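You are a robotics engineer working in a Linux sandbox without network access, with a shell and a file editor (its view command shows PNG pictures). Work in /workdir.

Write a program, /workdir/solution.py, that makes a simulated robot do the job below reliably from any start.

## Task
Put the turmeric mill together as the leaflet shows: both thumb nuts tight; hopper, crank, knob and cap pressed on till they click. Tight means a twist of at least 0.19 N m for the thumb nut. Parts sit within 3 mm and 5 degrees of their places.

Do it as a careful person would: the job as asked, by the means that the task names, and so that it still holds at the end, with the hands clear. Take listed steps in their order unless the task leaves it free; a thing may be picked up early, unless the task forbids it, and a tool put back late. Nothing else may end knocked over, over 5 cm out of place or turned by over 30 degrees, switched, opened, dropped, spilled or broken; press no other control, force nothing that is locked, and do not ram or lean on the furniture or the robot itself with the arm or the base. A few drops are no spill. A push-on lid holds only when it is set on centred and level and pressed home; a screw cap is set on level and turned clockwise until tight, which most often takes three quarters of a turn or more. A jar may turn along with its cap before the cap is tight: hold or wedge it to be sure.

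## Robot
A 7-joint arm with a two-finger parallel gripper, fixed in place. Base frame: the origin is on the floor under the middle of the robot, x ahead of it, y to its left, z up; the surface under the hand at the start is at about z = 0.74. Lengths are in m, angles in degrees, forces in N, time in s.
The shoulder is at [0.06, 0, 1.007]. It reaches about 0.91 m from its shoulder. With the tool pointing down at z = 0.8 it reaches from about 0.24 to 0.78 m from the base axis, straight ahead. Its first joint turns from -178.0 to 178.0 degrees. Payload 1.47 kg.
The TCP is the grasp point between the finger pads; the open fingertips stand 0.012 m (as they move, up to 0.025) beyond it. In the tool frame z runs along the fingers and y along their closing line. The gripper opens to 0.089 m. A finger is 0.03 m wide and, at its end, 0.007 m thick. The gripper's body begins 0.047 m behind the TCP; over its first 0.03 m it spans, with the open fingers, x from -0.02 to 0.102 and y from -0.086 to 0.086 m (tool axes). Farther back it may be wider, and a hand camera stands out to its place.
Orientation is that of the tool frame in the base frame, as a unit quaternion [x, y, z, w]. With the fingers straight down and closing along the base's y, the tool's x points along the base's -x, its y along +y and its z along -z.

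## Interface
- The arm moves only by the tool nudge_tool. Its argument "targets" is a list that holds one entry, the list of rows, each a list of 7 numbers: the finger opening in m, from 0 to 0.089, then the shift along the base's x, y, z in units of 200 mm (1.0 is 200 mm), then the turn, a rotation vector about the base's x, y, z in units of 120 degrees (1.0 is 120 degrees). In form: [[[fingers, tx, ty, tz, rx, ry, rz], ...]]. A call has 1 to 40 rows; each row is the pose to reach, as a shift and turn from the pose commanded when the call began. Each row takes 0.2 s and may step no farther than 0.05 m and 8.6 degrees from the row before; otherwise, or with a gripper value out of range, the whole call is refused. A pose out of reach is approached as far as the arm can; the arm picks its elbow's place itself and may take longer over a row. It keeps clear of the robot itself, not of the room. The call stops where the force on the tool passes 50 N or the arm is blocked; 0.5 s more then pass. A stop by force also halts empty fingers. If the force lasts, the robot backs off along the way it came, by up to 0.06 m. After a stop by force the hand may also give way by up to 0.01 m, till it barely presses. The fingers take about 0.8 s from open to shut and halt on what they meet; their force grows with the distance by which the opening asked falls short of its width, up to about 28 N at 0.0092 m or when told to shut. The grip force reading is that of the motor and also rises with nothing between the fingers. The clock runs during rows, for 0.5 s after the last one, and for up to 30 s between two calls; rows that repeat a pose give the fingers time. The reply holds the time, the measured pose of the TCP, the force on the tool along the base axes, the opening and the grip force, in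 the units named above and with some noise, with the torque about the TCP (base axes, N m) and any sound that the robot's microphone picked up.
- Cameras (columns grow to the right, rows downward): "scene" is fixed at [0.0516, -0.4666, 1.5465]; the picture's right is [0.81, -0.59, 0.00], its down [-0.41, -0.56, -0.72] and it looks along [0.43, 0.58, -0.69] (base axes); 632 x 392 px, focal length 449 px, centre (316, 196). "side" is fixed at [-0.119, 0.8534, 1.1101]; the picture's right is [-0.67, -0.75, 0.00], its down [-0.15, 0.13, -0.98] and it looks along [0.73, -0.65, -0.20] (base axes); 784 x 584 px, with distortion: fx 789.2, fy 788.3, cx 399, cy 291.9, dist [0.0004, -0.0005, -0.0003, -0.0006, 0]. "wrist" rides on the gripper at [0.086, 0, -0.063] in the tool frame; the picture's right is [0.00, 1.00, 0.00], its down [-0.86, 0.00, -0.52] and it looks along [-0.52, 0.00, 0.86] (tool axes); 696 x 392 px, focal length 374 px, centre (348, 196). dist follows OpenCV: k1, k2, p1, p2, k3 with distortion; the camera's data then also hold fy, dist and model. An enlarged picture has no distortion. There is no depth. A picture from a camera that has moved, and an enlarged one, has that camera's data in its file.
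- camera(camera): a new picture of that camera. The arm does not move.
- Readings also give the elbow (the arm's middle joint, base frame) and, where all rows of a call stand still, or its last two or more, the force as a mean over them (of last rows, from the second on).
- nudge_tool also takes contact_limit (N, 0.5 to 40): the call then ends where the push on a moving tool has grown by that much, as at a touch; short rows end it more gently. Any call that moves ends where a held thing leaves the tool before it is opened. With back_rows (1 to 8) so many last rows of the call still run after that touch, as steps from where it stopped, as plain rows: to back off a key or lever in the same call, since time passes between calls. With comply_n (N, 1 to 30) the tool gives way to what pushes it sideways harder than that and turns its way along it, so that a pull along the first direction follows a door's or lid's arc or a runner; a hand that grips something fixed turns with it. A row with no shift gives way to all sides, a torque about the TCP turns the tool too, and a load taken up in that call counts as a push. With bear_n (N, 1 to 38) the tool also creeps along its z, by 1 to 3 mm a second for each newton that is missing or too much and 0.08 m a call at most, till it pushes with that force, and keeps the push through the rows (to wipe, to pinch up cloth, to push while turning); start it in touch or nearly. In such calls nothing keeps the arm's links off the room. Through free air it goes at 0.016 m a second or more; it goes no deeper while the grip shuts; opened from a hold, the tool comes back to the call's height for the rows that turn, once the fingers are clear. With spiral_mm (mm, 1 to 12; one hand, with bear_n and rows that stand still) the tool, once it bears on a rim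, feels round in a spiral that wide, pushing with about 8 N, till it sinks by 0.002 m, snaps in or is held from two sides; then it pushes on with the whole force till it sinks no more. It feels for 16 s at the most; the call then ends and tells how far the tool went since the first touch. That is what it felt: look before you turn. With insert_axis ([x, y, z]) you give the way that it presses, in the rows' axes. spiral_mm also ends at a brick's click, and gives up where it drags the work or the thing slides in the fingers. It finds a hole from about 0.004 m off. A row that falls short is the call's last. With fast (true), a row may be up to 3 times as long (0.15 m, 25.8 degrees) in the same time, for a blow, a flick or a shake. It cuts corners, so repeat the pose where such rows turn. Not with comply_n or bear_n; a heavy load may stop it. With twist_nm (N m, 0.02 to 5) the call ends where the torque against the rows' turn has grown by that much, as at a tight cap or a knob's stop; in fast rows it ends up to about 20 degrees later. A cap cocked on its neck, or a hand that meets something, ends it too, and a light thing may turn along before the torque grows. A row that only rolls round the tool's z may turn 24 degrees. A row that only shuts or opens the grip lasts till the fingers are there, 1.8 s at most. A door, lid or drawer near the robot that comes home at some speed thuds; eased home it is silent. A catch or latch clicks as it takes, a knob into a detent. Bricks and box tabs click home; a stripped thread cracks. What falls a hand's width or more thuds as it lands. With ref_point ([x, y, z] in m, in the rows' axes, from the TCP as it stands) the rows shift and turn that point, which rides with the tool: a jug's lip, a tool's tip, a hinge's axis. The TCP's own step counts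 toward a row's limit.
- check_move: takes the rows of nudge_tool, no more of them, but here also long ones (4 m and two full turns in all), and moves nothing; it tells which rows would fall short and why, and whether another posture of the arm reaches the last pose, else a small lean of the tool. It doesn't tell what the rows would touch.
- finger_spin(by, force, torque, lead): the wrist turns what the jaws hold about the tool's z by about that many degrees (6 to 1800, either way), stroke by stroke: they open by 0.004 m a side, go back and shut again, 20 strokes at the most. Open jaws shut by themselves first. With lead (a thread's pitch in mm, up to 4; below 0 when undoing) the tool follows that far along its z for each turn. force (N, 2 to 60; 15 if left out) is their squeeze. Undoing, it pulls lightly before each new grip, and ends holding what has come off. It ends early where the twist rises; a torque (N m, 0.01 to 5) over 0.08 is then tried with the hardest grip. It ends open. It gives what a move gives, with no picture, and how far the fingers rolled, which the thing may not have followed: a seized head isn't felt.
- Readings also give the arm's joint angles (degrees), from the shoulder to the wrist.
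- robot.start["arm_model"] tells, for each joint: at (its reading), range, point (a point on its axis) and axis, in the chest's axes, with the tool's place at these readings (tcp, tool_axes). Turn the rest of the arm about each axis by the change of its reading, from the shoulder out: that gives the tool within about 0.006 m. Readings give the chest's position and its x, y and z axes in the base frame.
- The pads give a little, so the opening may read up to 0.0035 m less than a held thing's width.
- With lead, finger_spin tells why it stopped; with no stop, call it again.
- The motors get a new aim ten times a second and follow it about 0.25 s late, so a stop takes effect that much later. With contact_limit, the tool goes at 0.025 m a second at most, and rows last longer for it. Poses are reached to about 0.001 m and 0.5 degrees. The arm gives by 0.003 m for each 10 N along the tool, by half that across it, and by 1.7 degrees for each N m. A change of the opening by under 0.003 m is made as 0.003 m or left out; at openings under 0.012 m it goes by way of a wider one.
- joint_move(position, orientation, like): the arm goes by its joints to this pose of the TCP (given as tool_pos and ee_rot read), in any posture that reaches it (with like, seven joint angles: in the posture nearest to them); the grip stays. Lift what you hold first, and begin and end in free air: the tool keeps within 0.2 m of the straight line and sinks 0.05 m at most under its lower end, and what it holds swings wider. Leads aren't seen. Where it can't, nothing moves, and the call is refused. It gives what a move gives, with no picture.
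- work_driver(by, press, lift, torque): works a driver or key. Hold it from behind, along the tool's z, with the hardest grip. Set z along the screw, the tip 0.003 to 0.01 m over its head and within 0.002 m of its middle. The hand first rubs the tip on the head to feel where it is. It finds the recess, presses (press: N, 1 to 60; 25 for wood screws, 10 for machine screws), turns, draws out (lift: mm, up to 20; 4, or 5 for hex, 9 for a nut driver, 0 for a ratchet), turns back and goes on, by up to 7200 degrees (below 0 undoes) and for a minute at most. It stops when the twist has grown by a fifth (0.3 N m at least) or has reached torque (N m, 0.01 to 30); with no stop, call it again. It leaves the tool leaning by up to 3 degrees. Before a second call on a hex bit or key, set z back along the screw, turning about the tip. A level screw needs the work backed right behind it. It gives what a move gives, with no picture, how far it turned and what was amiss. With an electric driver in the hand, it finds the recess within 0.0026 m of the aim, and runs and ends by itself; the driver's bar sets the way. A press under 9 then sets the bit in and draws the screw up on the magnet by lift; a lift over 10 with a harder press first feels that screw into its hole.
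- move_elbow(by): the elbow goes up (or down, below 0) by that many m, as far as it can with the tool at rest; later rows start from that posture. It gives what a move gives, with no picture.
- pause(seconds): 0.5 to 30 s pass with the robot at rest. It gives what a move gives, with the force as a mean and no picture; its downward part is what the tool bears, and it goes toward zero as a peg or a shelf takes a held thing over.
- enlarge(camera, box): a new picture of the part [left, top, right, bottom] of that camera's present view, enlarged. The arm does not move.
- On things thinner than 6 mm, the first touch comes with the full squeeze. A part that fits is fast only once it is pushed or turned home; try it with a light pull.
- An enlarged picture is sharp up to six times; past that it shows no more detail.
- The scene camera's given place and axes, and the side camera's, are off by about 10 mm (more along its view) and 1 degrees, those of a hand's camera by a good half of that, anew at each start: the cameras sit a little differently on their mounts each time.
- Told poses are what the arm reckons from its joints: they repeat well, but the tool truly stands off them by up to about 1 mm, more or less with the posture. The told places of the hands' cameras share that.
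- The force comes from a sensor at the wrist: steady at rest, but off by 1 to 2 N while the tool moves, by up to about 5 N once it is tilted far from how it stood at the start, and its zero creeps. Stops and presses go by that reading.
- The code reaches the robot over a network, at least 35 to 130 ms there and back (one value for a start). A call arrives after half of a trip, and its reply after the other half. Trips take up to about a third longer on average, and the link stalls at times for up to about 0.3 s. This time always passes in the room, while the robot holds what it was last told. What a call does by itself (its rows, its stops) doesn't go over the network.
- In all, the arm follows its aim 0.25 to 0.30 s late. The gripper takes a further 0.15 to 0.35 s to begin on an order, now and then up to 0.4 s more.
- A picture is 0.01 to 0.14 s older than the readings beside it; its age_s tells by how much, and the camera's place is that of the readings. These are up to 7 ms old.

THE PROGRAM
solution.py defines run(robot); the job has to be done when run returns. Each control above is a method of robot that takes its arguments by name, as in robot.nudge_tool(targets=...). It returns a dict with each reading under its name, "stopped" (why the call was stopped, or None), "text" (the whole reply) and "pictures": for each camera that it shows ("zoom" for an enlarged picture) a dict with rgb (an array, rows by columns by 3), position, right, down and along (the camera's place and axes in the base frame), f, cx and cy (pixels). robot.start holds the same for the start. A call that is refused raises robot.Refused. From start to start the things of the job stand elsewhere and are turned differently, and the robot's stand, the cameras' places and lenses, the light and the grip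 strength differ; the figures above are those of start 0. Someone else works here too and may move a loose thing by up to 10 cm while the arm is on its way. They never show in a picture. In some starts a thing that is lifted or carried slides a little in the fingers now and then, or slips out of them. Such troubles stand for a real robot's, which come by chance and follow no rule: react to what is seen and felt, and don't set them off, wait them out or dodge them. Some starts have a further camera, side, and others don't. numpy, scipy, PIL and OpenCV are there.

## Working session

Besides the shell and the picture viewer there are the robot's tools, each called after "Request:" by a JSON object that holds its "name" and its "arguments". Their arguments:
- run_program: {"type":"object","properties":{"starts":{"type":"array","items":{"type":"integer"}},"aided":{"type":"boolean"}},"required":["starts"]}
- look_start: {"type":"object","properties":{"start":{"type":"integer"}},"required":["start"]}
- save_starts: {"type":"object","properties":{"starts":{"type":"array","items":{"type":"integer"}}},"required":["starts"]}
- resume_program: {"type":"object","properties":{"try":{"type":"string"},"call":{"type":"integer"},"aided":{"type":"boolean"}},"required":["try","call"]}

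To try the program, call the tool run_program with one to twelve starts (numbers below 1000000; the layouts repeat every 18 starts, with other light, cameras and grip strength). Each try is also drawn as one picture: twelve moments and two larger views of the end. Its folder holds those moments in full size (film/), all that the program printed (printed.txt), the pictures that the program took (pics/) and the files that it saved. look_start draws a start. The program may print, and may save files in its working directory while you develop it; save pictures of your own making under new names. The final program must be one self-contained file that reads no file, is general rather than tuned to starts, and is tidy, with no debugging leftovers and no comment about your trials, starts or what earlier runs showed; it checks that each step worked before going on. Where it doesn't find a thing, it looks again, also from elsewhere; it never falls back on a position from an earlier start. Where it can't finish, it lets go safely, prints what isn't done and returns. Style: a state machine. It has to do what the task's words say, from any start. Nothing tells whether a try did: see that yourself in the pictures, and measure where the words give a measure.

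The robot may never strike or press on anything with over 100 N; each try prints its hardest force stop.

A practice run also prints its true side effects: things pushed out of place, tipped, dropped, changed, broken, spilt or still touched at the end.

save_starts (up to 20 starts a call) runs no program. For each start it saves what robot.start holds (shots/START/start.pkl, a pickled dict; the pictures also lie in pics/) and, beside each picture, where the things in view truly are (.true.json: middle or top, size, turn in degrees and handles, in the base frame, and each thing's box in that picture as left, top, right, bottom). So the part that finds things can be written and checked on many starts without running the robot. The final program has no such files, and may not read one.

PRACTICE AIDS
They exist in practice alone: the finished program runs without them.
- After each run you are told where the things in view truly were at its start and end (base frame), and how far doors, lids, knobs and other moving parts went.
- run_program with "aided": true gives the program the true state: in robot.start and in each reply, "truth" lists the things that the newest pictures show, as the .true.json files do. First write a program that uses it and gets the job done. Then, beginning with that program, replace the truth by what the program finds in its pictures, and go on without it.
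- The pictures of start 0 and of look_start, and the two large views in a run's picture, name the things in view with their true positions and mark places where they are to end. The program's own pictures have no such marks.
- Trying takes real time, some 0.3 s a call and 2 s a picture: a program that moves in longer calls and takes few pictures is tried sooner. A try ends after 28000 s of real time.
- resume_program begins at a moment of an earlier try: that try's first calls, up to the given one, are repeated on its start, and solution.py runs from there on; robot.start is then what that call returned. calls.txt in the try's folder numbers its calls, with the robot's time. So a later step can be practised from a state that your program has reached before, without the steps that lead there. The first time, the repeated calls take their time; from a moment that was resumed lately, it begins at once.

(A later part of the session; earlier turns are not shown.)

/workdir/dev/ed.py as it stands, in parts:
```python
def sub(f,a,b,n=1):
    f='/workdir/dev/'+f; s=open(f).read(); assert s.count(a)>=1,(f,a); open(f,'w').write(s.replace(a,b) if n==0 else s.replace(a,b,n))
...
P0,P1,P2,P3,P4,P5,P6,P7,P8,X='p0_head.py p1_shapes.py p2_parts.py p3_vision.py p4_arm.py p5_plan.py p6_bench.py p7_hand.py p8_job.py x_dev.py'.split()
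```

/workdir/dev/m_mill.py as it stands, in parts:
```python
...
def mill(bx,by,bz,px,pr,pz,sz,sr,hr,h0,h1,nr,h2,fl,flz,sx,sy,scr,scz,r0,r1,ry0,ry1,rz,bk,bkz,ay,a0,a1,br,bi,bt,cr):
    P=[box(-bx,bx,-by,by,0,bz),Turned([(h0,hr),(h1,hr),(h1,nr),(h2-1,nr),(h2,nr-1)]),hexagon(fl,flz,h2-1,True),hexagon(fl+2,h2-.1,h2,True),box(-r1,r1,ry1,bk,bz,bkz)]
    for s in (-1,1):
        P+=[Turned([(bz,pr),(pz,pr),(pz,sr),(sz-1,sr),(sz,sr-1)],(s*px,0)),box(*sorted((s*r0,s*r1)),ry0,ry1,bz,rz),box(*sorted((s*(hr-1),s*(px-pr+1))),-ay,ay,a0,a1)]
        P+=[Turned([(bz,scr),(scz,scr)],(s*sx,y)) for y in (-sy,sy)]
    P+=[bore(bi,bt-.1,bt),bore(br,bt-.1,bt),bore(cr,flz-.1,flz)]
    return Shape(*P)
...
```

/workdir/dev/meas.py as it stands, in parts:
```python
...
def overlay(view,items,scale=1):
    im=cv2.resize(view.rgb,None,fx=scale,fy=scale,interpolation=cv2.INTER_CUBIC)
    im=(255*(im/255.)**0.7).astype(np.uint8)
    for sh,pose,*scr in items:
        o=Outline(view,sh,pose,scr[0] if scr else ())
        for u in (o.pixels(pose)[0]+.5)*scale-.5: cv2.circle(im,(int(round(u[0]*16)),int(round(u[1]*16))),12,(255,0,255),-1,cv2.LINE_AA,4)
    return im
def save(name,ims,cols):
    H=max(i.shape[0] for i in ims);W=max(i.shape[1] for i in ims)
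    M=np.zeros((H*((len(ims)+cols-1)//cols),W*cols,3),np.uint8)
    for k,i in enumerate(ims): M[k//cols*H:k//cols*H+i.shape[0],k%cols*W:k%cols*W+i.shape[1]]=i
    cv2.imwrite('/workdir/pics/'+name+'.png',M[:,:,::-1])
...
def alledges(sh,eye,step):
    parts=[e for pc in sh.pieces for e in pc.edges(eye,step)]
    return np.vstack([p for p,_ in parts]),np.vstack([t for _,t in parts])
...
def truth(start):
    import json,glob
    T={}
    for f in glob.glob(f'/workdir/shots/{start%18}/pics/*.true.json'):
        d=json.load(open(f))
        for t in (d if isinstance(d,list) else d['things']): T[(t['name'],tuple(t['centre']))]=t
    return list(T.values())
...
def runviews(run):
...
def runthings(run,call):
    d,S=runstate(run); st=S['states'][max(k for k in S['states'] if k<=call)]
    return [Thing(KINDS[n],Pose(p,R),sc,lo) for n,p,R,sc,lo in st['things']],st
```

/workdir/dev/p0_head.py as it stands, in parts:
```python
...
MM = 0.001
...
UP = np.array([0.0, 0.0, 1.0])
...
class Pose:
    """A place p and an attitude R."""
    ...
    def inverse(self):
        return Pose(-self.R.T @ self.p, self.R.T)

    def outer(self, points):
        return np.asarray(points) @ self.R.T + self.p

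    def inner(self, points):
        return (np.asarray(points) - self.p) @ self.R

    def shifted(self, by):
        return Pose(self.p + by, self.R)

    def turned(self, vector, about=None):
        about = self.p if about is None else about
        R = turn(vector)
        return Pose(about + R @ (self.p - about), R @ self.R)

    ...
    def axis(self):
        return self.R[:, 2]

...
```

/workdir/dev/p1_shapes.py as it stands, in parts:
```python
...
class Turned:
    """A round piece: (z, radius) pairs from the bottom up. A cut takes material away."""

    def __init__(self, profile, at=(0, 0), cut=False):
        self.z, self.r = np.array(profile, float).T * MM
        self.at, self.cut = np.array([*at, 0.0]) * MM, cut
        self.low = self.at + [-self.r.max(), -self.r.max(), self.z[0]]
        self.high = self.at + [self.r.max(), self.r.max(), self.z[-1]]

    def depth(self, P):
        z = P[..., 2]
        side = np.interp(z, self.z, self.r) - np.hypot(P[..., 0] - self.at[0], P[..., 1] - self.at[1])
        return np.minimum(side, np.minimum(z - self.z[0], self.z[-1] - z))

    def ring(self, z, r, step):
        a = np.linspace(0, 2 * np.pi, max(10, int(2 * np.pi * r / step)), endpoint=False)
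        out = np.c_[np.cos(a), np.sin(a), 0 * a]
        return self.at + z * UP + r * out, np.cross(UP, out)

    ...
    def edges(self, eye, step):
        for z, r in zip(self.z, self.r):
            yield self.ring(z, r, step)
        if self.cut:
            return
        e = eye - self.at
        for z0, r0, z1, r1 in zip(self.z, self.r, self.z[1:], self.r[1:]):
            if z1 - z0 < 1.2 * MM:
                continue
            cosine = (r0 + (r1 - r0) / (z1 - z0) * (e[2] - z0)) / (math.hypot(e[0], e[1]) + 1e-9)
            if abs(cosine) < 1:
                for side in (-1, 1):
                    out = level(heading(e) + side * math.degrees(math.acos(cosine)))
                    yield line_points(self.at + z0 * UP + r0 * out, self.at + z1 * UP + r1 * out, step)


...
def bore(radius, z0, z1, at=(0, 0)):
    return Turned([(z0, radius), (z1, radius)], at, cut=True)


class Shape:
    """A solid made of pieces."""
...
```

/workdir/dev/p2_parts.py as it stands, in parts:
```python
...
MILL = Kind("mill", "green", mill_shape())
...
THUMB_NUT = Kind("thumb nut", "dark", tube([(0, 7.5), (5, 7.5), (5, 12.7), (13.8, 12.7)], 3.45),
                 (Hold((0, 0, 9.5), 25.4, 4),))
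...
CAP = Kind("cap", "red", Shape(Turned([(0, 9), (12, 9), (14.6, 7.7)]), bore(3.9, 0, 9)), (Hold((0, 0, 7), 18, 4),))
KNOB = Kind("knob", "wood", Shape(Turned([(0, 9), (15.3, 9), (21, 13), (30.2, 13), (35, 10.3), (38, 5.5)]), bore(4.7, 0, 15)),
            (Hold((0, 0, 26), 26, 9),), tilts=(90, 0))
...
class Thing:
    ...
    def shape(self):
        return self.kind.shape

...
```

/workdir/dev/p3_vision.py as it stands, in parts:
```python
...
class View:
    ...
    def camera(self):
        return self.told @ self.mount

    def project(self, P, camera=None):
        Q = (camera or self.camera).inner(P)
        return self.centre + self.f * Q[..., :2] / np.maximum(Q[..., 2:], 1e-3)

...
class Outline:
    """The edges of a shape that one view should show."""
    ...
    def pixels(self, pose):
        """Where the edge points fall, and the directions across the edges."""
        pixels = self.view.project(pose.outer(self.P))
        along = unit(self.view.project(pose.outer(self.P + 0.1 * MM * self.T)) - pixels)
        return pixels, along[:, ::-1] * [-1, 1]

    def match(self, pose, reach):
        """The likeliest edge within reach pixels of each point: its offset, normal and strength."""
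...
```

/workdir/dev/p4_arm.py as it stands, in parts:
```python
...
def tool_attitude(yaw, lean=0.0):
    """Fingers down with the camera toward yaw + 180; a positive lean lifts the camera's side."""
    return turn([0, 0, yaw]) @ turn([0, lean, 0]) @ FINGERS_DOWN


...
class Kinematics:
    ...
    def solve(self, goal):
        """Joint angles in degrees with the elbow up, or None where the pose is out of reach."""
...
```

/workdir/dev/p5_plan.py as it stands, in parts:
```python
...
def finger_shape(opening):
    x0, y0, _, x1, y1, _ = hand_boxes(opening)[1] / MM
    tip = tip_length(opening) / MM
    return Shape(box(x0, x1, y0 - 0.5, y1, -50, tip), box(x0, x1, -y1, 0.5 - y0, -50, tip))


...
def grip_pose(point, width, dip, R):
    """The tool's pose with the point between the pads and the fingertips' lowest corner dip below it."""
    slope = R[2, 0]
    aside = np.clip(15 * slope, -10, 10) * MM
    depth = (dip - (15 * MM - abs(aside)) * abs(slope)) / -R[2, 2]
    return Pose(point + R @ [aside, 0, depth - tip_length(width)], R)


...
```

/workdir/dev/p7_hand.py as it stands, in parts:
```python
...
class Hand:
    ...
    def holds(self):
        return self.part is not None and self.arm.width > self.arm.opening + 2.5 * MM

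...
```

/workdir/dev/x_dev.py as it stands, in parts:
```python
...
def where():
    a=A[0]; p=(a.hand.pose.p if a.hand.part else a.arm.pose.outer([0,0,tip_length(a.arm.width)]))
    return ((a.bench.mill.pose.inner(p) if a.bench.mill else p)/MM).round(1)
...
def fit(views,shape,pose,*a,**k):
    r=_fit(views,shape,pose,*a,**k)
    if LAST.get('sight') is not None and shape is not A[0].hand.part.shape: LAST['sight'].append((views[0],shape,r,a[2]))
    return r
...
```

```bash
cd /workdir && cat dev/x_dev.py dev/build.py dev/meas.py dev/ed.py dev/mont.py
```

```text
import pickle,time,traceback
np.set_printoptions(suppress=True,linewidth=200)
def log(*a):
    s=' '.join(str(np.round(x,2)) if isinstance(x,(np.ndarray,float,np.floating)) else str(x) for x in a); open('log.txt','a').write(s+'\n')
def dump(v): return dict(rgb=v.rgb,position=v.told.p,right=v.told.R[:,0],down=v.told.R[:,1],along=v.told.R[:,2],f=v.f,cx=v.centre[0]+.5,cy=v.centre[1]+.5)
NS=[0]; A=[None]; LAST={}; NCALL=[0]
def snap(name,view,items=()):
    im=(255*(view.rgb/255.)**0.75).astype(np.uint8)
    for sh,pose,*scr in items:
        o=Outline(view,sh,pose,scr[0] if scr else ())
        for u in o.pixels(pose)[0]: cv2.circle(im,(int(round(u[0]*16)),int(round(u[1]*16))),10,(255,0,255),-1,cv2.LINE_AA,4)
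    NS[0]+=1; cv2.imwrite(f's{NS[0]:03d}_{name.replace(" ","_")}.jpg',im[:,:,::-1]); return f's{NS[0]:03d}'
def wrapm(cls,name,after=None,before=None):
    f=getattr(cls,name)
    def g(self,*a,**k):
        c=before(self,*a,**k) if before else None
        r=f(self,*a,**k)
        if after: after(self,r,c,*a,**k)
        return r
    g.__name__=name; setattr(cls,name,g)
def where():
    a=A[0]; p=(a.hand.pose.p if a.hand.part else a.arm.pose.outer([0,0,tip_length(a.arm.width)]))
    return ((a.bench.mill.pose.inner(p) if a.bench.mill else p)/MM).round(1)
def _look(s,v,c,*a,**k):
    LAST['view']=v; NCALL[0]+=1
    LAST.setdefault('views',[]).append((NCALL[0],v.told.p,v.told.R,v.f,v.centre,v.opening))
wrapm(Arm,'look',_look)
def _call(s,r,c,control,aim=None,**k):
    NCALL[0]+=1; x=s.reading; opts={n:v for n,v in k.items() if n in('contact_limit','bear_n','spiral_mm')}
    extra={n:v for n,v in x.items() if n in('heard','fingers rolled')}
    if r or extra or opts or (np.linalg.norm(s.force)>4 and not LAST.get("quiet")): log('   #%d'%NCALL[0],control[:6],*opts.values(),'t',x['time_s'],where(),'F',s.force,'w',round(s.width*1000,1),(r or '')[:60],extra or '')
wrapm(Arm,'call',_call)
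for n in 'survey choose search pick set_down lower_in slide_in tighten release check press tick_off inspect recover give_up take_again put_back'.split():
    def _b(s,n=n):
        if n=='recover' or n=='give_up':
            log('!!',n,s.trouble,'#%d'%NCALL[0],s.arm.reading['time_s'],where()); print('!',int(s.arm.reading['time_s']),s.job.kind.name if s.todo else '',s.trouble[:70])
        elif n not in('choose','tick_off','release','check'): log(' ' if n!='pick' else '==',n,s.move.part.kind.name if s.move else '','#%d'%NCALL[0],'t',s.arm.reading['time_s'],*((s.move.part.pose.p.round(3).tolist(),'tilt',round(s.move.part.tilt),'lean',s.move.grip.lean,'cost',s.move.grip.cost,'seat' if s.move.to_seat else s.move.goal.p) if n=='pick' else ()))
        if n in('choose',): savestate(s)
    wrapm(Assembly,n,before=_b)
KINDS={k.name:k for k in [MILL,LEAFLET,HOLDER]+[j.kind for j in JOBS]}
def savestate(s):
    b=s.bench; a=s.arm
    LAST.setdefault('states',{})[NCALL[0]]=dict(things=[(t.kind.name,t.pose.p,t.pose.R,t.score,t.loose) for t in b.things],z=b.table_z,shade=b.table_shade,clutter=b.clutter,fallen=[k.name for k in b.fallen],todo=len(s.todo),mount=(a.mount.p,a.mount.R),offset=np.median(a.offsets,0),aim=(a.aim.p,a.aim.R),opening=a.opening,start={n:s.robot.start[n] for n in('arm_model','chest position')})
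def _cal(s,r,c): log('mount',s.arm.mount.p/MM,turn_vector(s.arm.mount.R),'mill',s.mill.pose.p/MM,s.mill.pose.yaw,s.mill.score)
wrapm(Bench,'calibrate',_cal)
def _stock(s,r,c,views):
    new=[t for t in s.things if t not in c]; gone=[t for t in c if t not in s.things]
    f=lambda T:' '.join(f'{t.kind.name[:9]}({t.middle[0]:.2f},{t.middle[1]:.2f}{",T%d"%round(t.tilt) if t.tilt>20 else ""}){t.score:.2f}' for t in T)
    if new or gone: log('  stock +',f(new),'-',f(gone),snap('stock',views[-1],[(t.shape,t.pose) for t in s.things if t.loose]) if views else '')
wrapm(Bench,'take_stock',_stock,lambda s,v:list(s.things))
wrapm(Bench,'find_clutter',lambda s,r,c,v:log('clutter',len(s.clutter),'near',int((s.clutter[:,1]>-.4).sum()),'leaflet',[(t.pose.p.round(3),round(t.score,2)) for t in s.things if t.kind is LEAFLET]))
wrapm(Bench,'examine',lambda s,r,c,t:log('  found',(t.pose.p-c.p)/MM,turn_vector(t.pose.R@c.R.T).round(1),r,snap(t.kind.name+'_hover',LAST['view'],[(t.shape,t.pose,s.screens(LAST['view'],t))])),lambda s,t:t.pose)
wrapm(Hand,'regard',lambda s,r,c:log('  inhand',(s.grasp.outer(s.grip.point)-c.outer(s.grip.point))/MM,turn_vector(s.grasp.R@c.R.T).round(1),r,where(),snap(s.part.kind.name+'_hand',LAST['view'],[(s.part.shape,LAST['view'].tool@s.grasp,s.bench.screens(LAST['view']))])),lambda s:s.grasp)
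wrapm(Bench,'measure',lambda s,r,c,t,side:log('  measure',t.kind.name,side,s.mill.pose.R.T@(r[0][0].p-t.pose.p)/MM,turn_vector(r[0][0].R@t.pose.R.T).round(1),[(round(float(p.p[2]-t.pose.p[2])/MM,1),round(x,2)) for p,x in r],snap(t.kind.name+'_seat',LAST['view'],[(t.shape,r[0][0],s.screens(LAST['view'],t))])))
def _pass(s,r,c,rows,*a):
    LAST['tried']=LAST.get('tried',0)+1
    if r: log('  route',LAST.pop('tried'),len(rows),'z',round((rows[len(rows)//3].p[2]-TABLE_Z)*1000),'cpu',time.process_time()-LAST['t0'])
wrapm(Planner,'passable',_pass); wrapm(Planner,'convey',before=lambda s,*a:LAST.update(t0=time.process_time(),tried=0))
wrapm(Planner,'travel',before=lambda s,g,b,p,load=None:load and log('  HIGH carry',LAST.get('tried')))
_fit=fit
def fit(views,shape,pose,*a,**k):
    r=_fit(views,shape,pose,*a,**k)
    if LAST.get('sight') is not None and shape is not A[0].hand.part.shape: LAST['sight'].append((views[0],shape,r,a[2]))
    return r
def _sight(s,way,c):
    L=LAST.pop('sight'); log('  sight',s.bench.mill.pose.inner(way(s.job.entry).p)/MM,[round(r[1],2) for _,_,r,_ in L],snap(s.job.kind.name+'_sight',L[-1][0],[(L[-1][1],L[-1][2][0],L[-1][3])]))
wrapm(Assembly,'sight',_sight,lambda s:LAST.update(sight=[]))
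RESUME=None
def resumed(robot):
    import base64,zlib
    st=pickle.loads(zlib.decompress(base64.b64decode(RESUME)))
    class R:
        start={**st['start'],**robot.start,**{k:v for k,v in robot.camera(camera='wrist').items() if k=='pictures' or k not in robot.start}}
        def __getattr__(s,n): return getattr(robot,n)
    s=Assembly(R()); b=s.bench; a=s.arm; NCALL[0]=st['call']+1
    b.things=[Thing(KINDS[n],Pose(p,R_),sc,lo) for n,p,R_,sc,lo in st['things']]; b.mill=b.fitted(MILL); b.surveyed=True; b.table_z=st['z']; b.table_shade=st['shade']; b.clutter=st['clutter']
    b.fallen={KINDS[n] for n in st['fallen']}; s.todo=JOBS[len(JOBS)-st['todo']:]; b.wanted={j.kind for j in s.todo}
    a.mount.p,a.mount.R=st['mount']; a.offsets=[st['offset']]*5; a.aim=Pose(*st['aim']) if st['exact'] else a.pose; a.opening=st['opening'] if st['exact'] else a.width
    s.survey=s.choose; return s
def run(robot):
    A[0]=s=Assembly(robot) if not RESUME else resumed(robot); t=time.process_time()
    try: s.run()
    except Exception: log(traceback.format_exc()); print(traceback.format_exc()[-300:])
    log('END t',s.arm.reading['time_s'],'cpu',time.process_time()-t,'todo',len(s.todo))
    pickle.dump(dict(states=LAST.get('states'),views=LAST.get('views')),open('state.pkl','wb'))
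import glob,sys,re,pickle,base64,zlib
def source(extra=()):
    return ''.join(open(f).read() for f in sorted(glob.glob('/workdir/dev/p[0-9]*_*.py'))+list(extra))
if __name__=='__main__':
    a=sys.argv[1:]; tail=''
    if '--resume' in a:   # --resume runs/NNN_startS CALL : state saved at or before that call
        i=a.index('--resume'); d,n=a[i+1],int(a[i+2]); a=a[:i]
        S=pickle.load(open(d+'/state.pkl','rb'))['states']; k=max(k for k in S if k<=n); st=S[k]; print('state of call',k,'todo',st['todo'])
        if 'start' not in st:
            s=pickle.load(open('/workdir/shots/0/start.pkl','rb')); st['start']={n:s[n] for n in('arm_model','chest position')}
        st['call']=n; st['exact']=k==n
        tail='\nRESUME=%r\n'%base64.b64encode(zlib.compress(pickle.dumps(st))).decode()
    open('/workdir/solution.py','w').write(source(a)+tail)
import sys,pickle; sys.path.insert(0,'/workdir/dev')
import build; exec(build.source())
def overlay(view,items,scale=1):
    im=cv2.resize(view.rgb,None,fx=scale,fy=scale,interpolation=cv2.INTER_CUBIC)
    im=(255*(im/255.)**0.7).astype(np.uint8)
    for sh,pose,*scr in items:
        o=Outline(view,sh,pose,scr[0] if scr else ())
        for u in (o.pixels(pose)[0]+.5)*scale-.5: cv2.circle(im,(int(round(u[0]*16)),int(round(u[1]*16))),12,(255,0,255),-1,cv2.LINE_AA,4)
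    return im
def save(name,ims,cols):
    H=max(i.shape[0] for i in ims);W=max(i.shape[1] for i in ims)
    M=np.zeros((H*((len(ims)+cols-1)//cols),W*cols,3),np.uint8)
    for k,i in enumerate(ims): M[k//cols*H:k//cols*H+i.shape[0],k%cols*W:k%cols*W+i.shape[1]]=i
    cv2.imwrite('/workdir/pics/'+name+'.png',M[:,:,::-1])
def tri(views,pix):
    A=np.zeros((3,3));b=np.zeros(3)
    for v,u in zip(views,pix):
        d=unit(v.rays(np.array(u)));M=np.eye(3)-np.outer(d,d);A+=M;b+=M@v.camera.p
    X=np.linalg.solve(A,b);return X,[np.round(v.project(X)-u,1) for v,u in zip(views,pix)]
def alledges(sh,eye,step):
    parts=[e for pc in sh.pieces for e in pc.edges(eye,step)]
    return np.vstack([p for p,_ in parts]),np.vstack([t for _,t in parts])
def dimfit(views,make,dims,pose,mount=None,reaches=(4,3,2,1.5,1,1,.7,.7),free='xyw',fixed=(),count=70,posestiff=1e-3):
    names=[k for k in dims if k not in fixed]
    def place(x): 
        d=dict(zip(free,x)); return pose.turned([d.get('u',0),d.get('v',0),d.get('w',0)]).shifted(MM*np.array([d.get('x',0),d.get('y',0),d.get('z',0)]))
    for reach in reaches:
        sh=make(**dims); Js=[];rs=[];ws=[];ss=[]
        for v in views:
            eye=pose.inner(v.camera.p); ps=v.pixel_size(pose.outer(sh.middle)); step=max(sh.size/count,2.5*ps)*1.0137
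            P,T=alledges(sh,eye,step); seen=~sh.hides(P,eye)&v.shows(v.project(pose.outer(P)),3)
            if seen.sum()<10: continue
            o=Outline.__new__(Outline);o.view=v;o.P=P[seen];o.T=T[seen]
            rp=max(reach*MM/ps,2); o.pixel=ps; of,n,w=o.match(pose,rp); q=o.pixels(pose)[0]+of[:,None]*n
            f=lambda PP,po,cam=None:((v.project(po.outer(PP),cam)-q)*n).sum(1)
            r=f(o.P,pose); J=[(f(o.P,place(.01*e))-r)/.01 for e in np.eye(len(free))]
            for k in names:
                P2=alledges(make(**{**dims,k:dims[k]+1e-4}),eye,step)[0]
                J.append((f(P2[seen],pose)-r)/1e-4 if len(P2)==len(P) else 0*r)
            if mount is not None:
                J+=[(f(o.P,pose,v.camera@Pose(.01*MM*e[:3],turn(.01*e[3:])))-r)/.01 for e in np.eye(6)]
            Js.append(np.array(J).T);rs.append(r);ws.append(w);ss.append(0*r+rp/2.5)
        J=np.vstack(Js);r=np.concatenate(rs);w0=np.concatenate(ws);s=np.concatenate(ss);x=np.zeros(J.shape[1])
        st=np.r_[np.full(len(free),posestiff),np.full(len(names),10.),np.full(0 if mount is None else 6,.1)]
        for _ in range(5):
            w=w0/(1+((r+J@x)/s)**2)**2; x=-np.linalg.solve(J.T@(w[:,None]*J)+np.diag(st),J.T@(w*r))
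        pose=place(x[:len(free)])
        for k,d in zip(names,x[len(free):]): dims[k]+=d
        if mount is not None:
            m=mount@Pose(MM*x[-6:-3],turn(x[-3:])); mount.p,mount.R=m.p,m.R
        e=r+J@x
    print('rms px',np.sqrt((w*e*e).sum()/w.sum()).round(2),'pose',pose.p.round(4),round(pose.yaw,2),{k:round(float(v),2) for k,v in dims.items()})
    if mount is not None: print('mount',(mount.p/MM).round(2),turn_vector(mount.R).round(3))
    return pose

def truth(start):
    import json,glob
    T={}
    for f in glob.glob(f'/workdir/shots/{start%18}/pics/*.true.json'):
        d=json.load(open(f))
        for t in (d if isinstance(d,list) else d['things']): T[(t['name'],tuple(t['centre']))]=t
    return list(T.values())
NAMES={'catch scoop':'scoop','six-sided ring burr':'ring burr','mill spindle':'spindle','brass spacer':'spacer','cone burr':'cone burr','feed auger':'auger','bearing bridge':'bridge','flanged bush':'bush','fineness ring':'fineness ring','brass hopper':'hopper','thumb nut':'thumb nut','mill crank':'crank','crank knob':'knob','red spindle cap':'cap'}
def true_pose(t):
    n=NAMES[t['name']]; x,y,z=t['centre']; w=t['yaw']; p=upright([x,y,0.7405],w)
    if n=='scoop': p=p@Pose([0,.02,0])
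    if n=='crank': p=p@Pose([-.0315,0,0])
    if n=='spindle': p=p.shifted([0,0,.004])
    if n=='knob': p=Pose([x,y,.7535],turn([0,0,w])@turn([0,-90,0]))@Pose([0,0,-.019])
    return n,p
def true_things(s): return [true_pose(t) for t in truth(s) if t['name'] in NAMES]
SURVEYS=(0,1,2,3,4,6,7,9,12,15)
def survey(s,m=None):
    m=m or Pose(); return [View(d,m) for d in pickle.load(open(f'/workdir/runs/010_start{s}/survey.pkl','rb'))],m
def csurvey(s):
    p,R=pickle.load(open('/workdir/dev/mounts.pkl','rb'))[s]; return survey(s,Pose(p,R))[0]

KINDS={k.name:k for k in [MILL,LEAFLET,HOLDER]+[j.kind for j in JOBS]}
def runstate(run):
    import glob
    d=glob.glob(f'/workdir/runs/{run:03d}_*')[0] if isinstance(run,int) else '/workdir/runs/'+run
    return d,pickle.load(open(d+'/state.pkl','rb'))
def runviews(run):
    import glob
    d,S=runstate(run); st=S['states'][min(S['states'])]; m=Pose(*st['mount'])
    files=sorted(f for f in glob.glob(d+'/pics/*.png') if not f.split('/')[-1].startswith('000'))
    class L(dict):
        def __missing__(s,n):
            k=[v[0] for v in S['views']].index(n); _,p,R,f,c,o=S['views'][k]
            return View(dict(rgb=cv2.imread(files[k])[:,:,::-1],position=p,right=R[:,0],down=R[:,1],along=R[:,2],f=f,cx=c[0]+.5,cy=c[1]+.5),m,o)
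    V=L(); V.calls=[v[0] for v in S['views']]; V.files=files; return V
def runthings(run,call):
    d,S=runstate(run); st=S['states'][max(k for k in S['states'] if k<=call)]
    return [Thing(KINDS[n],Pose(p,R),sc,lo) for n,p,R,sc,lo in st['things']],st
def sub(f,a,b,n=1):
    f='/workdir/dev/'+f; s=open(f).read(); assert s.count(a)>=1,(f,a); open(f,'w').write(s.replace(a,b) if n==0 else s.replace(a,b,n))
def cut(f,a,b,new):
    f='/workdir/dev/'+f; s=open(f).read(); i=s.index(a); j=s.index(b,i) if b else len(s); open(f,'w').write(s[:i]+new+s[j:])
P0,P1,P2,P3,P4,P5,P6,P7,P8,X='p0_head.py p1_shapes.py p2_parts.py p3_vision.py p4_arm.py p5_plan.py p6_bench.py p7_hand.py p8_job.py x_dev.py'.split()
import sys
from PIL import Image, ImageDraw
# usage: mont.py out cols scale crop(0/1) files...
out,cols,sc,crop=sys.argv[1],int(sys.argv[2]),float(sys.argv[3]),int(sys.argv[4]); fs=sys.argv[5:]
ims=[]
for f in fs:
    im=Image.open(f).convert('RGB')
    if crop: w,h=im.size; im=im.crop(((w-h)//2,0,(w+h)//2,h))
    im=im.resize((int(im.width*sc),int(im.height*sc)),Image.LANCZOS); ImageDraw.Draw(im).text((3,3),f.split('/')[-1][:-4],fill=(255,255,0)); ims.append(im)
W=max(i.width for i in ims);H=max(i.height for i in ims)
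M=Image.new('RGB',(W*cols,H*((len(ims)+cols-1)//cols)))
for k,im in enumerate(ims): M.paste(im,((k%cols)*W,(k//cols)*H))
M.save(out)
```

```bash
cd /workdir && cat runs/023_start0/log.txt | grep -v '^   #' | cut -c1-190 | tail -75; python3 - <<'E'
import sys; sys.path.insert(0,'/workdir/dev')
from meas import *
for t in truth(0): print(t['name'],t.get('size'))
E
```

```text
  route 3 30 z 142 cpu 0.14
  inhand [-2.24 -0.02  1.67] [-0.   0.1  0. ] 0.84 [ 51.6  -0.1 170.5] s073
  sight [ 49.91  -0.1  157.88] [0.66] s074
  inhand [-0.3  -0.03  0.16] [-0.   0.1 -0. ] 0.85 [ 52.3  -0.4 148. ] s075
  tighten thumb nut #426 t 807.6
  measure thumb nut 0 [-0.01 -0.28  0.12] [-0.1 -0.1 -0. ] [(0.1, 0.7), (0.6, 0.69), (10.0, 0.4)] s076
== pick fineness ring #435 t 964.4 [0.581, -0.217, 0.74] tilt 0 lean 0 cost 0.45 seat
  found [ 0.1  -0.23  0.32] [0. 0. 0.] 0.64 s077
  lower_in fineness ring #444 t 976.1
  route 1 32 z 68 cpu 0.1
!! recover the arm was stopped on its way (stopped in row 10: the held thing left the tool; the commanded pose is now the measured one) #445 978.8 [190.3  91.6  41.5]
  search fineness ring #447 t 981.9
  stock + fineness (0.69,-0.09)0.51 -  s078
== pick fineness ring #451 t 986.0 [0.694, -0.088, 0.74] tilt 0 lean 0 cost 0.75 seat
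  found [ 0.21 -0.5   0.41] [0. 0. 0.] 0.76 s079
  lower_in fineness ring #460 t 998.3
  route 1 36 z 68 cpu 0.13
  inhand [ 0.39  0.05 -0.54] [ 0.  -0.1 -0. ] 0.78 [ -0.6  -0.2 199.9] s080
  sight [ -0.26  -0.17 184.95] [0.69, 0.39] s081
  inhand [ 0.12  0.   -0.13] [ 0. -0. -0.] 0.8 [ -0.6   0.  153.8] s082
  measure fineness ring 0 [-0.26 -0.12  1.37] [-0.4  0.   0. ] [(1.4, 0.8), (1.6, 0.8), (1.8, 0.8)] s083
== pick crank #473 t 1017.8 [0.329, 0.3, 0.74] tilt 0 lean 0 cost 0.83 seat
  found [-0.02  0.   -0.04] [0. 0. 0.] 0.73 s084
  lower_in crank #482 t 1029.1
  route 1 26 z 68 cpu 0.09
  inhand [-0.92  0.05  0.74] [0. 0. 0.] 0.79 [  1.1   0.2 197.8] s085
  sight [ -0.16  -0.23 184.94] [0.7, 0.71] s086
  inhand [ 0.37  0.09 -0.59] [-0.   0.   0.1] 0.74 [ -0.3  -0.2 165.2] s087
  measure crank 0 [-0.06 -0.14  0.67] [-0.2 -0.1  0.1] [(0.7, 0.73), (1.2, 0.73), (8.4, 0.46)] s088
  press crank #495 t 1044.8
  measure crank 0 [ 0.05 -0.32 -0.05] [ 0.1 -0.2 -0.3] [(-0.1, 0.6), (0.9, 0.59), (7.7, 0.35)] s089
== pick cap #510 t 1063.2 [0.715, -0.131, 0.74] tilt 0 lean 0 cost 0.42 seat
  found [ 0.03 -0.06 -0.16] [0. 0. 0.] 0.65 s090
  lower_in cap #519 t 1074.9
  route 1 30 z 70 cpu 0.11
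!! recover the arm was stopped on its way (stopped in row 9: the held thing left the tool; the commanded pose is now the measured one) #520 1077.8 [111.3 103.8  40.9]
  search cap #522 t 1080.5
  stock + cap(0.67,-0.03)0.73 -  s091
== pick cap #527 t 1086.7 [0.67, -0.034, 0.74] tilt 0 lean 0 cost 0.42 seat
  found [0.23 0.26 0.03] [0. 0. 0.] 0.67 s092
  lower_in cap #536 t 1098.6
  route 1 28 z 70 cpu 0.11
  inhand [-0.25  0.03  0.19] [ 0.  -4.3  0. ] 0.74 [  0.9  -0.6 198.3] s093
  sight [ -0.38   0.05 184.99] [0.68, 0.32] s094
  inhand [ 0.23 -0.   -0.24] [-0. -0. -0.] 0.79 [  0.    0.5 177.8] s095
  measure cap 0 [0.13 0.03 2.  ] [-0.1 -0.1 -0. ] [(2.0, 0.71), (2.2, 0.72), (2.4, 0.72)] s096
  press cap #549 t 1115.2
  measure cap 0 [ 0.01 -0.43  0.57] [-0.1 -0.1 -0. ] [(0.6, 0.72), (0.8, 0.72), (4.4, 0.4)] s097
== pick knob #564 t 1133.8 [0.553, -0.001, 0.753] tilt 90 lean -15 cost 2.87 [ 0.53 -0.04  0.75]
  found [ 0.03  0.29 -0.1 ] [ 0.   0.  -0.2] 0.82 s098
  set_down knob #573 t 1152.2
  route 1 9 z 74 cpu 0.03
  inhand [0.19 0.02 0.31] [0. 0. 0.] 0.87 [168.2 -89.6  27.5] s099
== pick knob #578 t 1159.7 [0.529, -0.044, 0.753] tilt 90 lean -35 cost 6.23 [ 0.53 -0.02  0.74]
  stock + knob(0.53,-0.02,T90)0.60 - cone burr(0.63,-0.62)0.02 fineness (0.53,-0.60)0.10 fineness (0.49,-0.68)0.10 knob(0.53,-0.03,T90)0.13 s100
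  search knob #583 t 1169.9
== pick knob #583 t 1169.9 [0.525, -0.043, 0.753] tilt 90 lean -35 cost 5.94 [ 0.53 -0.02  0.74]
  found [ 0.13 -0.2  -0.1 ] [0.  0.  0.2] 0.67 s101
  set_down knob #593 t 1182.7
  route 1 17 z 75 cpu 0.06
  inhand [0.26 0.03 0.57] [0.  0.1 0. ] 0.7 [148.1 -89.7  14.5] s102
== pick knob #598 t 1191.8 [0.529, -0.025, 0.74] tilt 0 lean 0 cost 0.42 seat
  found [ 0.11 -0.    0.04] [0. 0. 0.] 0.64 s103
  lower_in knob #608 t 1206.6
  route 3 29 z 153 cpu 0.12
  inhand [-0.02  0.03  0.08] [ 0.  -0.2  0. ] 0.77 [ 66.4   0.3 202.6] s104
  sight [ 66.29  -0.39 188.01] [0.85, 0.87] s105
  inhand [-0.08  0.03 -1.24] [ 0. -0. -0.] 0.79 [ 66.3  -0.4 174.1] s106
  measure knob 0 [ 0.1  -0.14  2.58] [ 0.2 -0.2 -0. ] [(2.6, 0.63), (2.9, 0.63), (3.2, 0.62)] s107
  press knob #621 t 1222.8
  measure knob 0 [ 0.13 -0.74  1.86] [ 0.1 -0.5 -0. ] [(1.9, 0.59), (2.2, 0.57), (2.5, 0.56)] s108
  inspect knob #635 t 1240.5
  measure scoop 0 [ 0.25 -0.32 -0.09] [0.  0.  0.2] [(-0.1, 0.74), (3.8, 0.69), (8.0, 0.68)] s109
  measure crank 0 [ 0.03 -0.15  4.51] [ 0.  -0.1 -1. ] [(4.5, 0.66), (1.5, 0.57), (6.2, 0.63)] s110
END t 1245.3 cpu 94.22 todo 0
catch scoop [0.052, 0.102, 0.034]
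six-sided ring burr [0.036, 0.042, 0.034]
mill spindle [0.01, 0.01, 0.129]
brass spacer [0.016, 0.016, 0.012]
cone burr [0.025, 0.025, 0.027]
feed auger [0.021, 0.021, 0.02]
bearing bridge [0.124, 0.026, 0.01]
flanged bush [0.023, 0.023, 0.018]
fineness ring [0.036, 0.036, 0.011]
brass hopper [0.074, 0.074, 0.044]
thumb nut [0.026, 0.026, 0.014]
thumb nut [0.026, 0.026, 0.014]
mill crank [0.085, 0.022, 0.024]
crank knob [0.026, 0.026, 0.038]
red spindle cap [0.018, 0.018, 0.015]
```

```bash
cd /workdir && cat > dev/t_look.py <<'E'
import sys; sys.path.insert(0,'/workdir/dev')
from meas import *
V=runviews(23)
print([ (c,f.split('/')[-1][4:8]) for c,f in zip(V.calls,V.files)][-60:])
E
python3 dev/t_look.py; ls runs/023_start0/*.jpg | tail -50 | xargs -n1 basename | tr '\n' ' '; python3 dev/mont.py pics/m.png 3 1.2 1 runs/023_start0/s073* runs/023_start0/s076* runs/023_start0/s093* runs/023_start0/s097* runs/023_start0/s104* runs/023_start0/s108*
```

```text
[(371, 'zoom'), (379, 'zoom'), (387, 'wris'), (388, 'zoom'), (394, 'zoom'), (395, 'wris'), (400, 'zoom'), (409, 'zoom'), (413, 'wris'), (414, 'zoom'), (420, 'zoom'), (421, 'wris'), (426, 'zoom'), (435, 'zoom'), (439, 'wris'), (440, 'zoom'), (451, 'wris'), (455, 'wris'), (456, 'zoom'), (462, 'zoom'), (463, 'wris'), (464, 'zoom'), (467, 'zoom'), (473, 'zoom'), (477, 'wris'), (478, 'zoom'), (484, 'wris'), (485, 'wris'), (486, 'zoom'), (489, 'wris'), (495, 'zoom'), (510, 'zoom'), (514, 'wris'), (515, 'zoom'), (527, 'wris'), (531, 'wris'), (532, 'zoom'), (538, 'zoom'), (539, 'wris'), (540, 'zoom'), (543, 'zoom'), (549, 'zoom'), (564, 'zoom'), (568, 'wris'), (569, 'zoom'), (575, 'zoom'), (583, 'wris'), (588, 'wris'), (589, 'zoom'), (595, 'zoom'), (603, 'wris'), (604, 'zoom'), (610, 'zoom'), (611, 'wris'), (612, 'zoom'), (615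, 'zoom'), (621, 'zoom'), (635, 'zoom'), (638, 'zoom'), (641, 'zoom')]
s061_bush_hand.jpg s062_bush_sight.jpg s063_bush_hand.jpg s064_bush_seat.jpg s065_thumb_nut_hover.jpg s066_thumb_nut_hand.jpg s067_thumb_nut_hover.jpg s068_thumb_nut_hand.jpg s069_thumb_nut_sight.jpg s070_thumb_nut_hand.jpg s071_thumb_nut_seat.jpg s072_thumb_nut_hover.jpg s073_thumb_nut_hand.jpg s074_thumb_nut_sight.jpg s075_thumb_nut_hand.jpg s076_thumb_nut_seat.jpg s077_fineness_ring_hover.jpg s078_stock.jpg s079_fineness_ring_hover.jpg s080_fineness_ring_hand.jpg s081_fineness_ring_sight.jpg s082_fineness_ring_hand.jpg s083_fineness_ring_seat.jpg s084_crank_hover.jpg s085_crank_hand.jpg s086_crank_sight.jpg s087_crank_hand.jpg s088_crank_seat.jpg s089_crank_seat.jpg s090_cap_hover.jpg s091_stock.jpg s092_cap_hover.jpg s093_cap_hand.jpg s094_cap_sight.jpg s095_cap_hand.jpg s096_cap_seat.jpg s097_cap_seat.jpg s098_knob_hover.jpg s099_knob_hand.jpg s100_stock.jpg s101_knob_hover.jpg s102_knob_hand.jpg s103_knob_hover.jpg s104_knob_hand.jpg s105_knob_sight.jpg s106_knob_hand.jpg s107_knob_seat.jpg s108_knob_seat.jpg s109_scoop_seat.jpg s110_crank_seat.jpg 
```

View /workdir/pics/m.png

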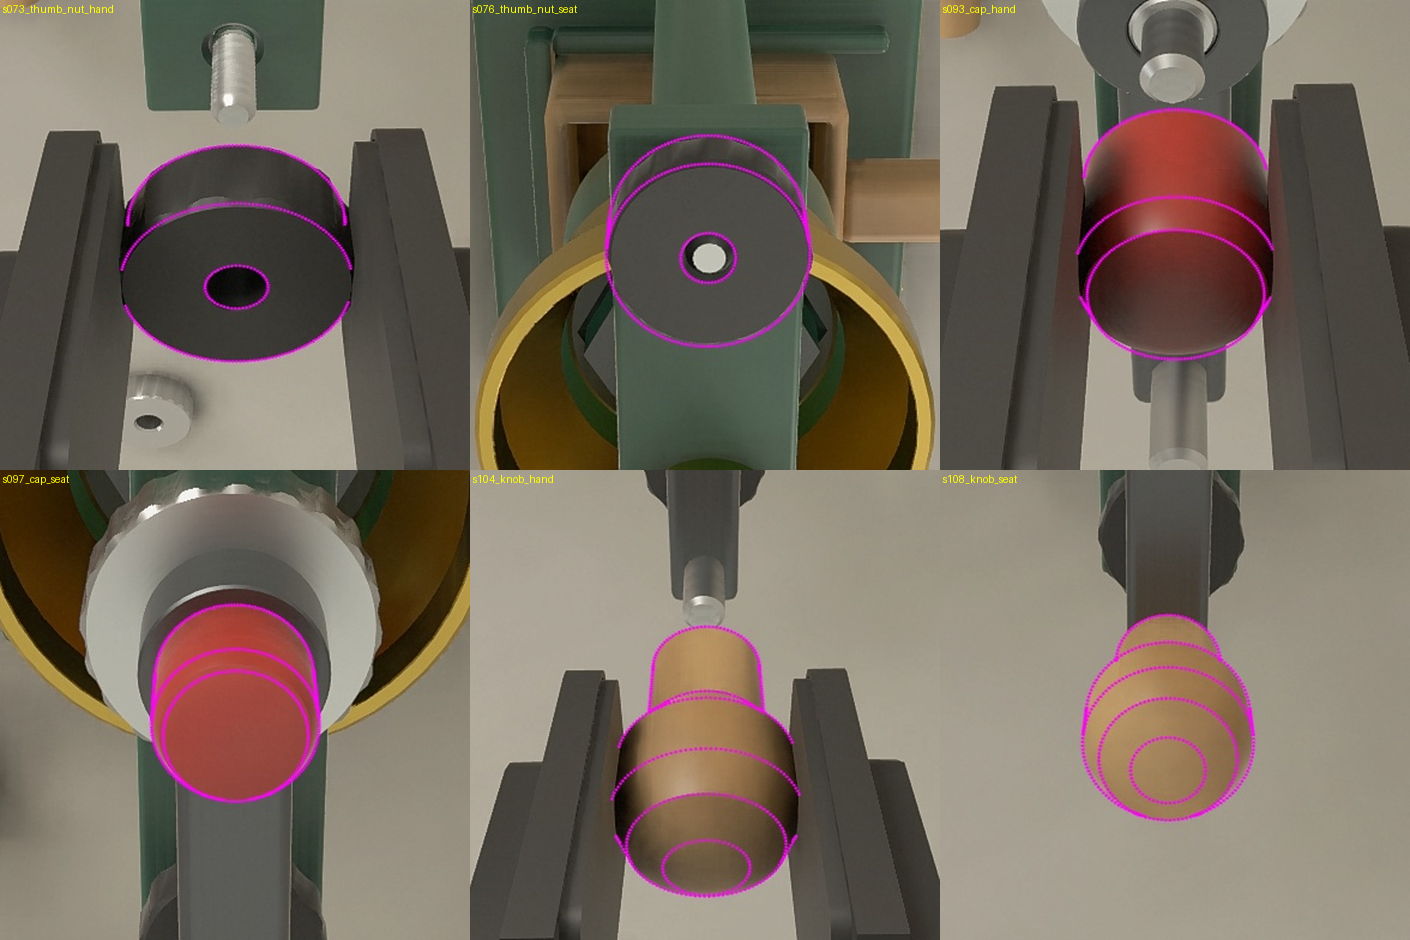

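```bash
cd /workdir && python3 - <<'E'
exec(open('/workdir/dev/ed.py').read())
sub(P1,'''    """A round piece: (z, radius) pairs from the bottom up. A cut takes material away."""

    def __init__(self, profile, at=(0, 0), cut=False):
        self.z, self.r = np.array(profile, float).T * MM
        self.at, self.cut = np.array([*at, 0.0]) * MM, cut
''','''    """A round piece: (z, radius) pairs from the bottom up. A cut takes material away.

    Above its foot, the rims of a smooth piece show only where they are its outline.
    """

    def __init__(self, profile, at=(0, 0), cut=False, smooth=False):
        self.z, self.r = np.array(profile, float).T * MM
        self.at, self.cut, self.smooth = np.array([*at, 0.0]) * MM, cut, smooth
''')
sub(P1,'''        for z, r in zip(self.z, self.r):
            yield self.ring(z, r, step)
        if self.cut:
            return
        e = eye - self.at
''','''        e = eye - self.at
        faces = np.c_[np.diff(self.z, append=self.z[-1]), -np.diff(self.r, append=0)]
        for k, (z, r) in enumerate(zip(self.z, self.r)):
            P, T = self.ring(z, r, step)
            sight = np.c_[np.cross(T, UP) @ e - r, np.full(len(P), e[2] - z)]
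            shown = (sight @ faces[k - 1]) * (sight @ faces[k]) < 0 if self.smooth and k else slice(None)
            yield P[shown], T[shown]
        if self.cut:
            return
''')
E
cat > dev/t_dim.py <<'E'
import sys; sys.path.insert(0,'/workdir/dev')
from meas import *
def multifit(obs,make,dims,fixed=(),reaches=(1.5,1,.7,.5,.5,.4,.4,.4)):
    """obs: [view,pose,screens]; z of each pose pinned"""
    names=[k for k in dims if k not in fixed]; n=len(obs)
    for reach in reaches:
        sh=make(**dims); Js=[];rs=[];ws=[];ss=[]
        for i,(v,pose,scr) in enumerate(obs):
            o=Outline(v,sh,pose,scr,count=100); rp=max(reach*MM/o.pixel,2); of,nn,w=o.match(pose,rp); pix=o.pixels(pose)[0]; q=pix+of[:,None]*nn
            k=o.pixel/MM; f=lambda po:((v.project(po.outer(o.P))-q)*nn).sum(1)*k
            r=f(pose); J=np.zeros((len(r),3*n+len(names)))
            for a in range(2): J[:,3*i+a]=(f(pose.shifted(.01*MM*np.eye(3)[a]))-r)/.01
            if abs(pose.axis[2])<.5: J[:,3*i+2]=(f(pose.turned([0,0,.01]))-r)/.01
            eye=pose.inner(v.camera.p); step=max(sh.size/100,2.5*o.pixel)
            for j,name in enumerate(names):
                P2=alledges(make(**{**dims,name:dims[name]+.01}),eye,step)[0]; d,idx=cKDTree(P2).query(o.P)
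                J[:,3*n+j]=np.where(d<.05*MM,(((v.project(pose.outer(P2[idx]))-q)*nn).sum(1)*k-r)/.01,0)
            Js.append(J);rs.append(r);ws.append(w);ss.append(0*r+reach/2.5)
        J=np.vstack(Js);r=np.concatenate(rs);w0=np.concatenate(ws);s=np.concatenate(ss);x=np.zeros(J.shape[1])
        st=np.r_[np.full(3*n,.1),np.full(len(names),3.)]
        for _ in range(5):
            w=w0/(1+((r+J@x)/s)**2)**2; x=-np.linalg.solve(J.T@(w[:,None]*J)+np.diag(st),J.T@(w*r))
        for i in range(n): obs[i][1]=obs[i][1].shifted(MM*np.r_[x[3*i:3*i+2],0]).turned([0,0,x[3*i+2]])
        for k,d in zip(names,x[3*n:]): dims[k]+=d
    print({k:round(float(v),2) for k,v in dims.items()})
    sh=make(**dims)
    for v,pose,scr in obs:
        p,s=fit([v],sh,pose,(3,3,3,0,0,0),(.7,.5,.5),scr); print(np.round((p.p-pose.p)/MM,2),round(s,2))
    return sh
V=runviews(23); T,st=runthings(23,10**6); tz=st['z']; mill=[t for t in T if t.kind is MILL][0]
def fing(v): return [(finger_shape(v.opening),v.tool)]
def hover(call,kind,which=0):
    v=V[call]; T,_=runthings(23,call); t=min((t for t in T if t.kind is kind and t.loose),key=lambda t:np.linalg.norm((t.middle-v.tool.p)[:2]))
    return [v,fit([v],kind.shape,t.pose,(5,5,0,0,0,5*t.turns),screens=fing(v))[0],fing(v)]
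def inhand(call,kind):
    v=V[call]; h=kind.holds[0]; R=tool_attitude(0,0)
    g=grip_pose(np.array(h.point)*MM,h.width*MM,h.dip*MM,R); return [v,v.tool@g.inverse(),fing(v)]
def seat(call,xyz): return [V[call],mill.pose@Pose(np.array(xyz)*MM),fing(V[call])]
if __name__=='__main__':
    ims=[]
    obs=[hover(414,THUMB_NUT),inhand(420,THUMB_NUT),inhand(394,THUMB_NUT),seat(435,(50,0,144)),seat(409,(-50,0,144))]
    sh=multifit(obs,lambda a,b,c,d,e,h:Shape(Turned([(0,7.5),(e,7.5),(e,a),(h,b)]),bore(c,0,h)),dict(a=12.7,b=12.7,c=3.45,d=1,e=5,h=13.8))
    ims+=[overlay(v,[(sh,p,s)])[:,150:546] for v,p,s in obs[:4]]
    obs=[hover(515,CAP),hover(532,CAP),inhand(538,CAP),seat(564,(0,0,176.5))]
    sh=multifit(obs,lambda a,b,c,h,f:Shape(Turned([(f,a),(b,a),(h,c)],smooth=True)),dict(a=9,b=12,c=7.2,h=15,f=0),fixed=('h',))
    ims+=[overlay(v,[(sh,p,s)])[:,150:546] for v,p,s in obs[:4]]
    obs=[hover(569,KNOB),hover(604,KNOB),inhand(610,KNOB),seat(635,(66,0,172))]
    sh=multifit(obs,lambda a,b,c,d,e,f,g,h,i:Shape(Turned([(0,a),(b,a),(c,d),(e,d),(f,g),(h,i)],smooth=True),bore(4.7,0,15)),dict(a=9,b=15.3,c=21,d=13,e=30.2,f=35,g=10.3,h=38,i=5.5),fixed=('h',))
    ims+=[overlay(v,[(sh,p,s)])[:,150:546] for v,p,s in obs[:4]]
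    save('m',ims,4)
E
python3 dev/t_dim.py
```

```text
{'a': 13.02, 'b': 12.22, 'c': 3.37, 'd': 1.0, 'e': 5.55, 'h': 13.64}
[-0.13  0.04 -0.18] 0.86
[0.   0.04 0.03] 0.93
[-0.01  0.17  0.15] 0.93
[-0.    0.02 -0.03] 0.86
[ 0.01 -0.09  0.2 ] 0.83
{'a': 9.0, 'b': 12.22, 'c': 7.21, 'h': 15.0, 'f': 0.31}
[-0.02  0.01 -0.02] 0.88
[0.12 0.   0.18] 0.88
[ 0.03 -0.45 -0.47] 0.92
[-0.   -0.01 -0.03] 0.98
{'a': 9.02, 'b': 15.02, 'c': 20.75, 'd': 12.98, 'e': 29.79, 'f': 34.71, 'g': 10.54, 'h': 38.0, 'i': 5.5}
[ 0.01  0.09 -0.11] 0.88
[0.03 0.   0.05] 0.92
[ 0.   -0.09 -0.08] 0.98
[-0.01  0.37  0.71] 0.91
```

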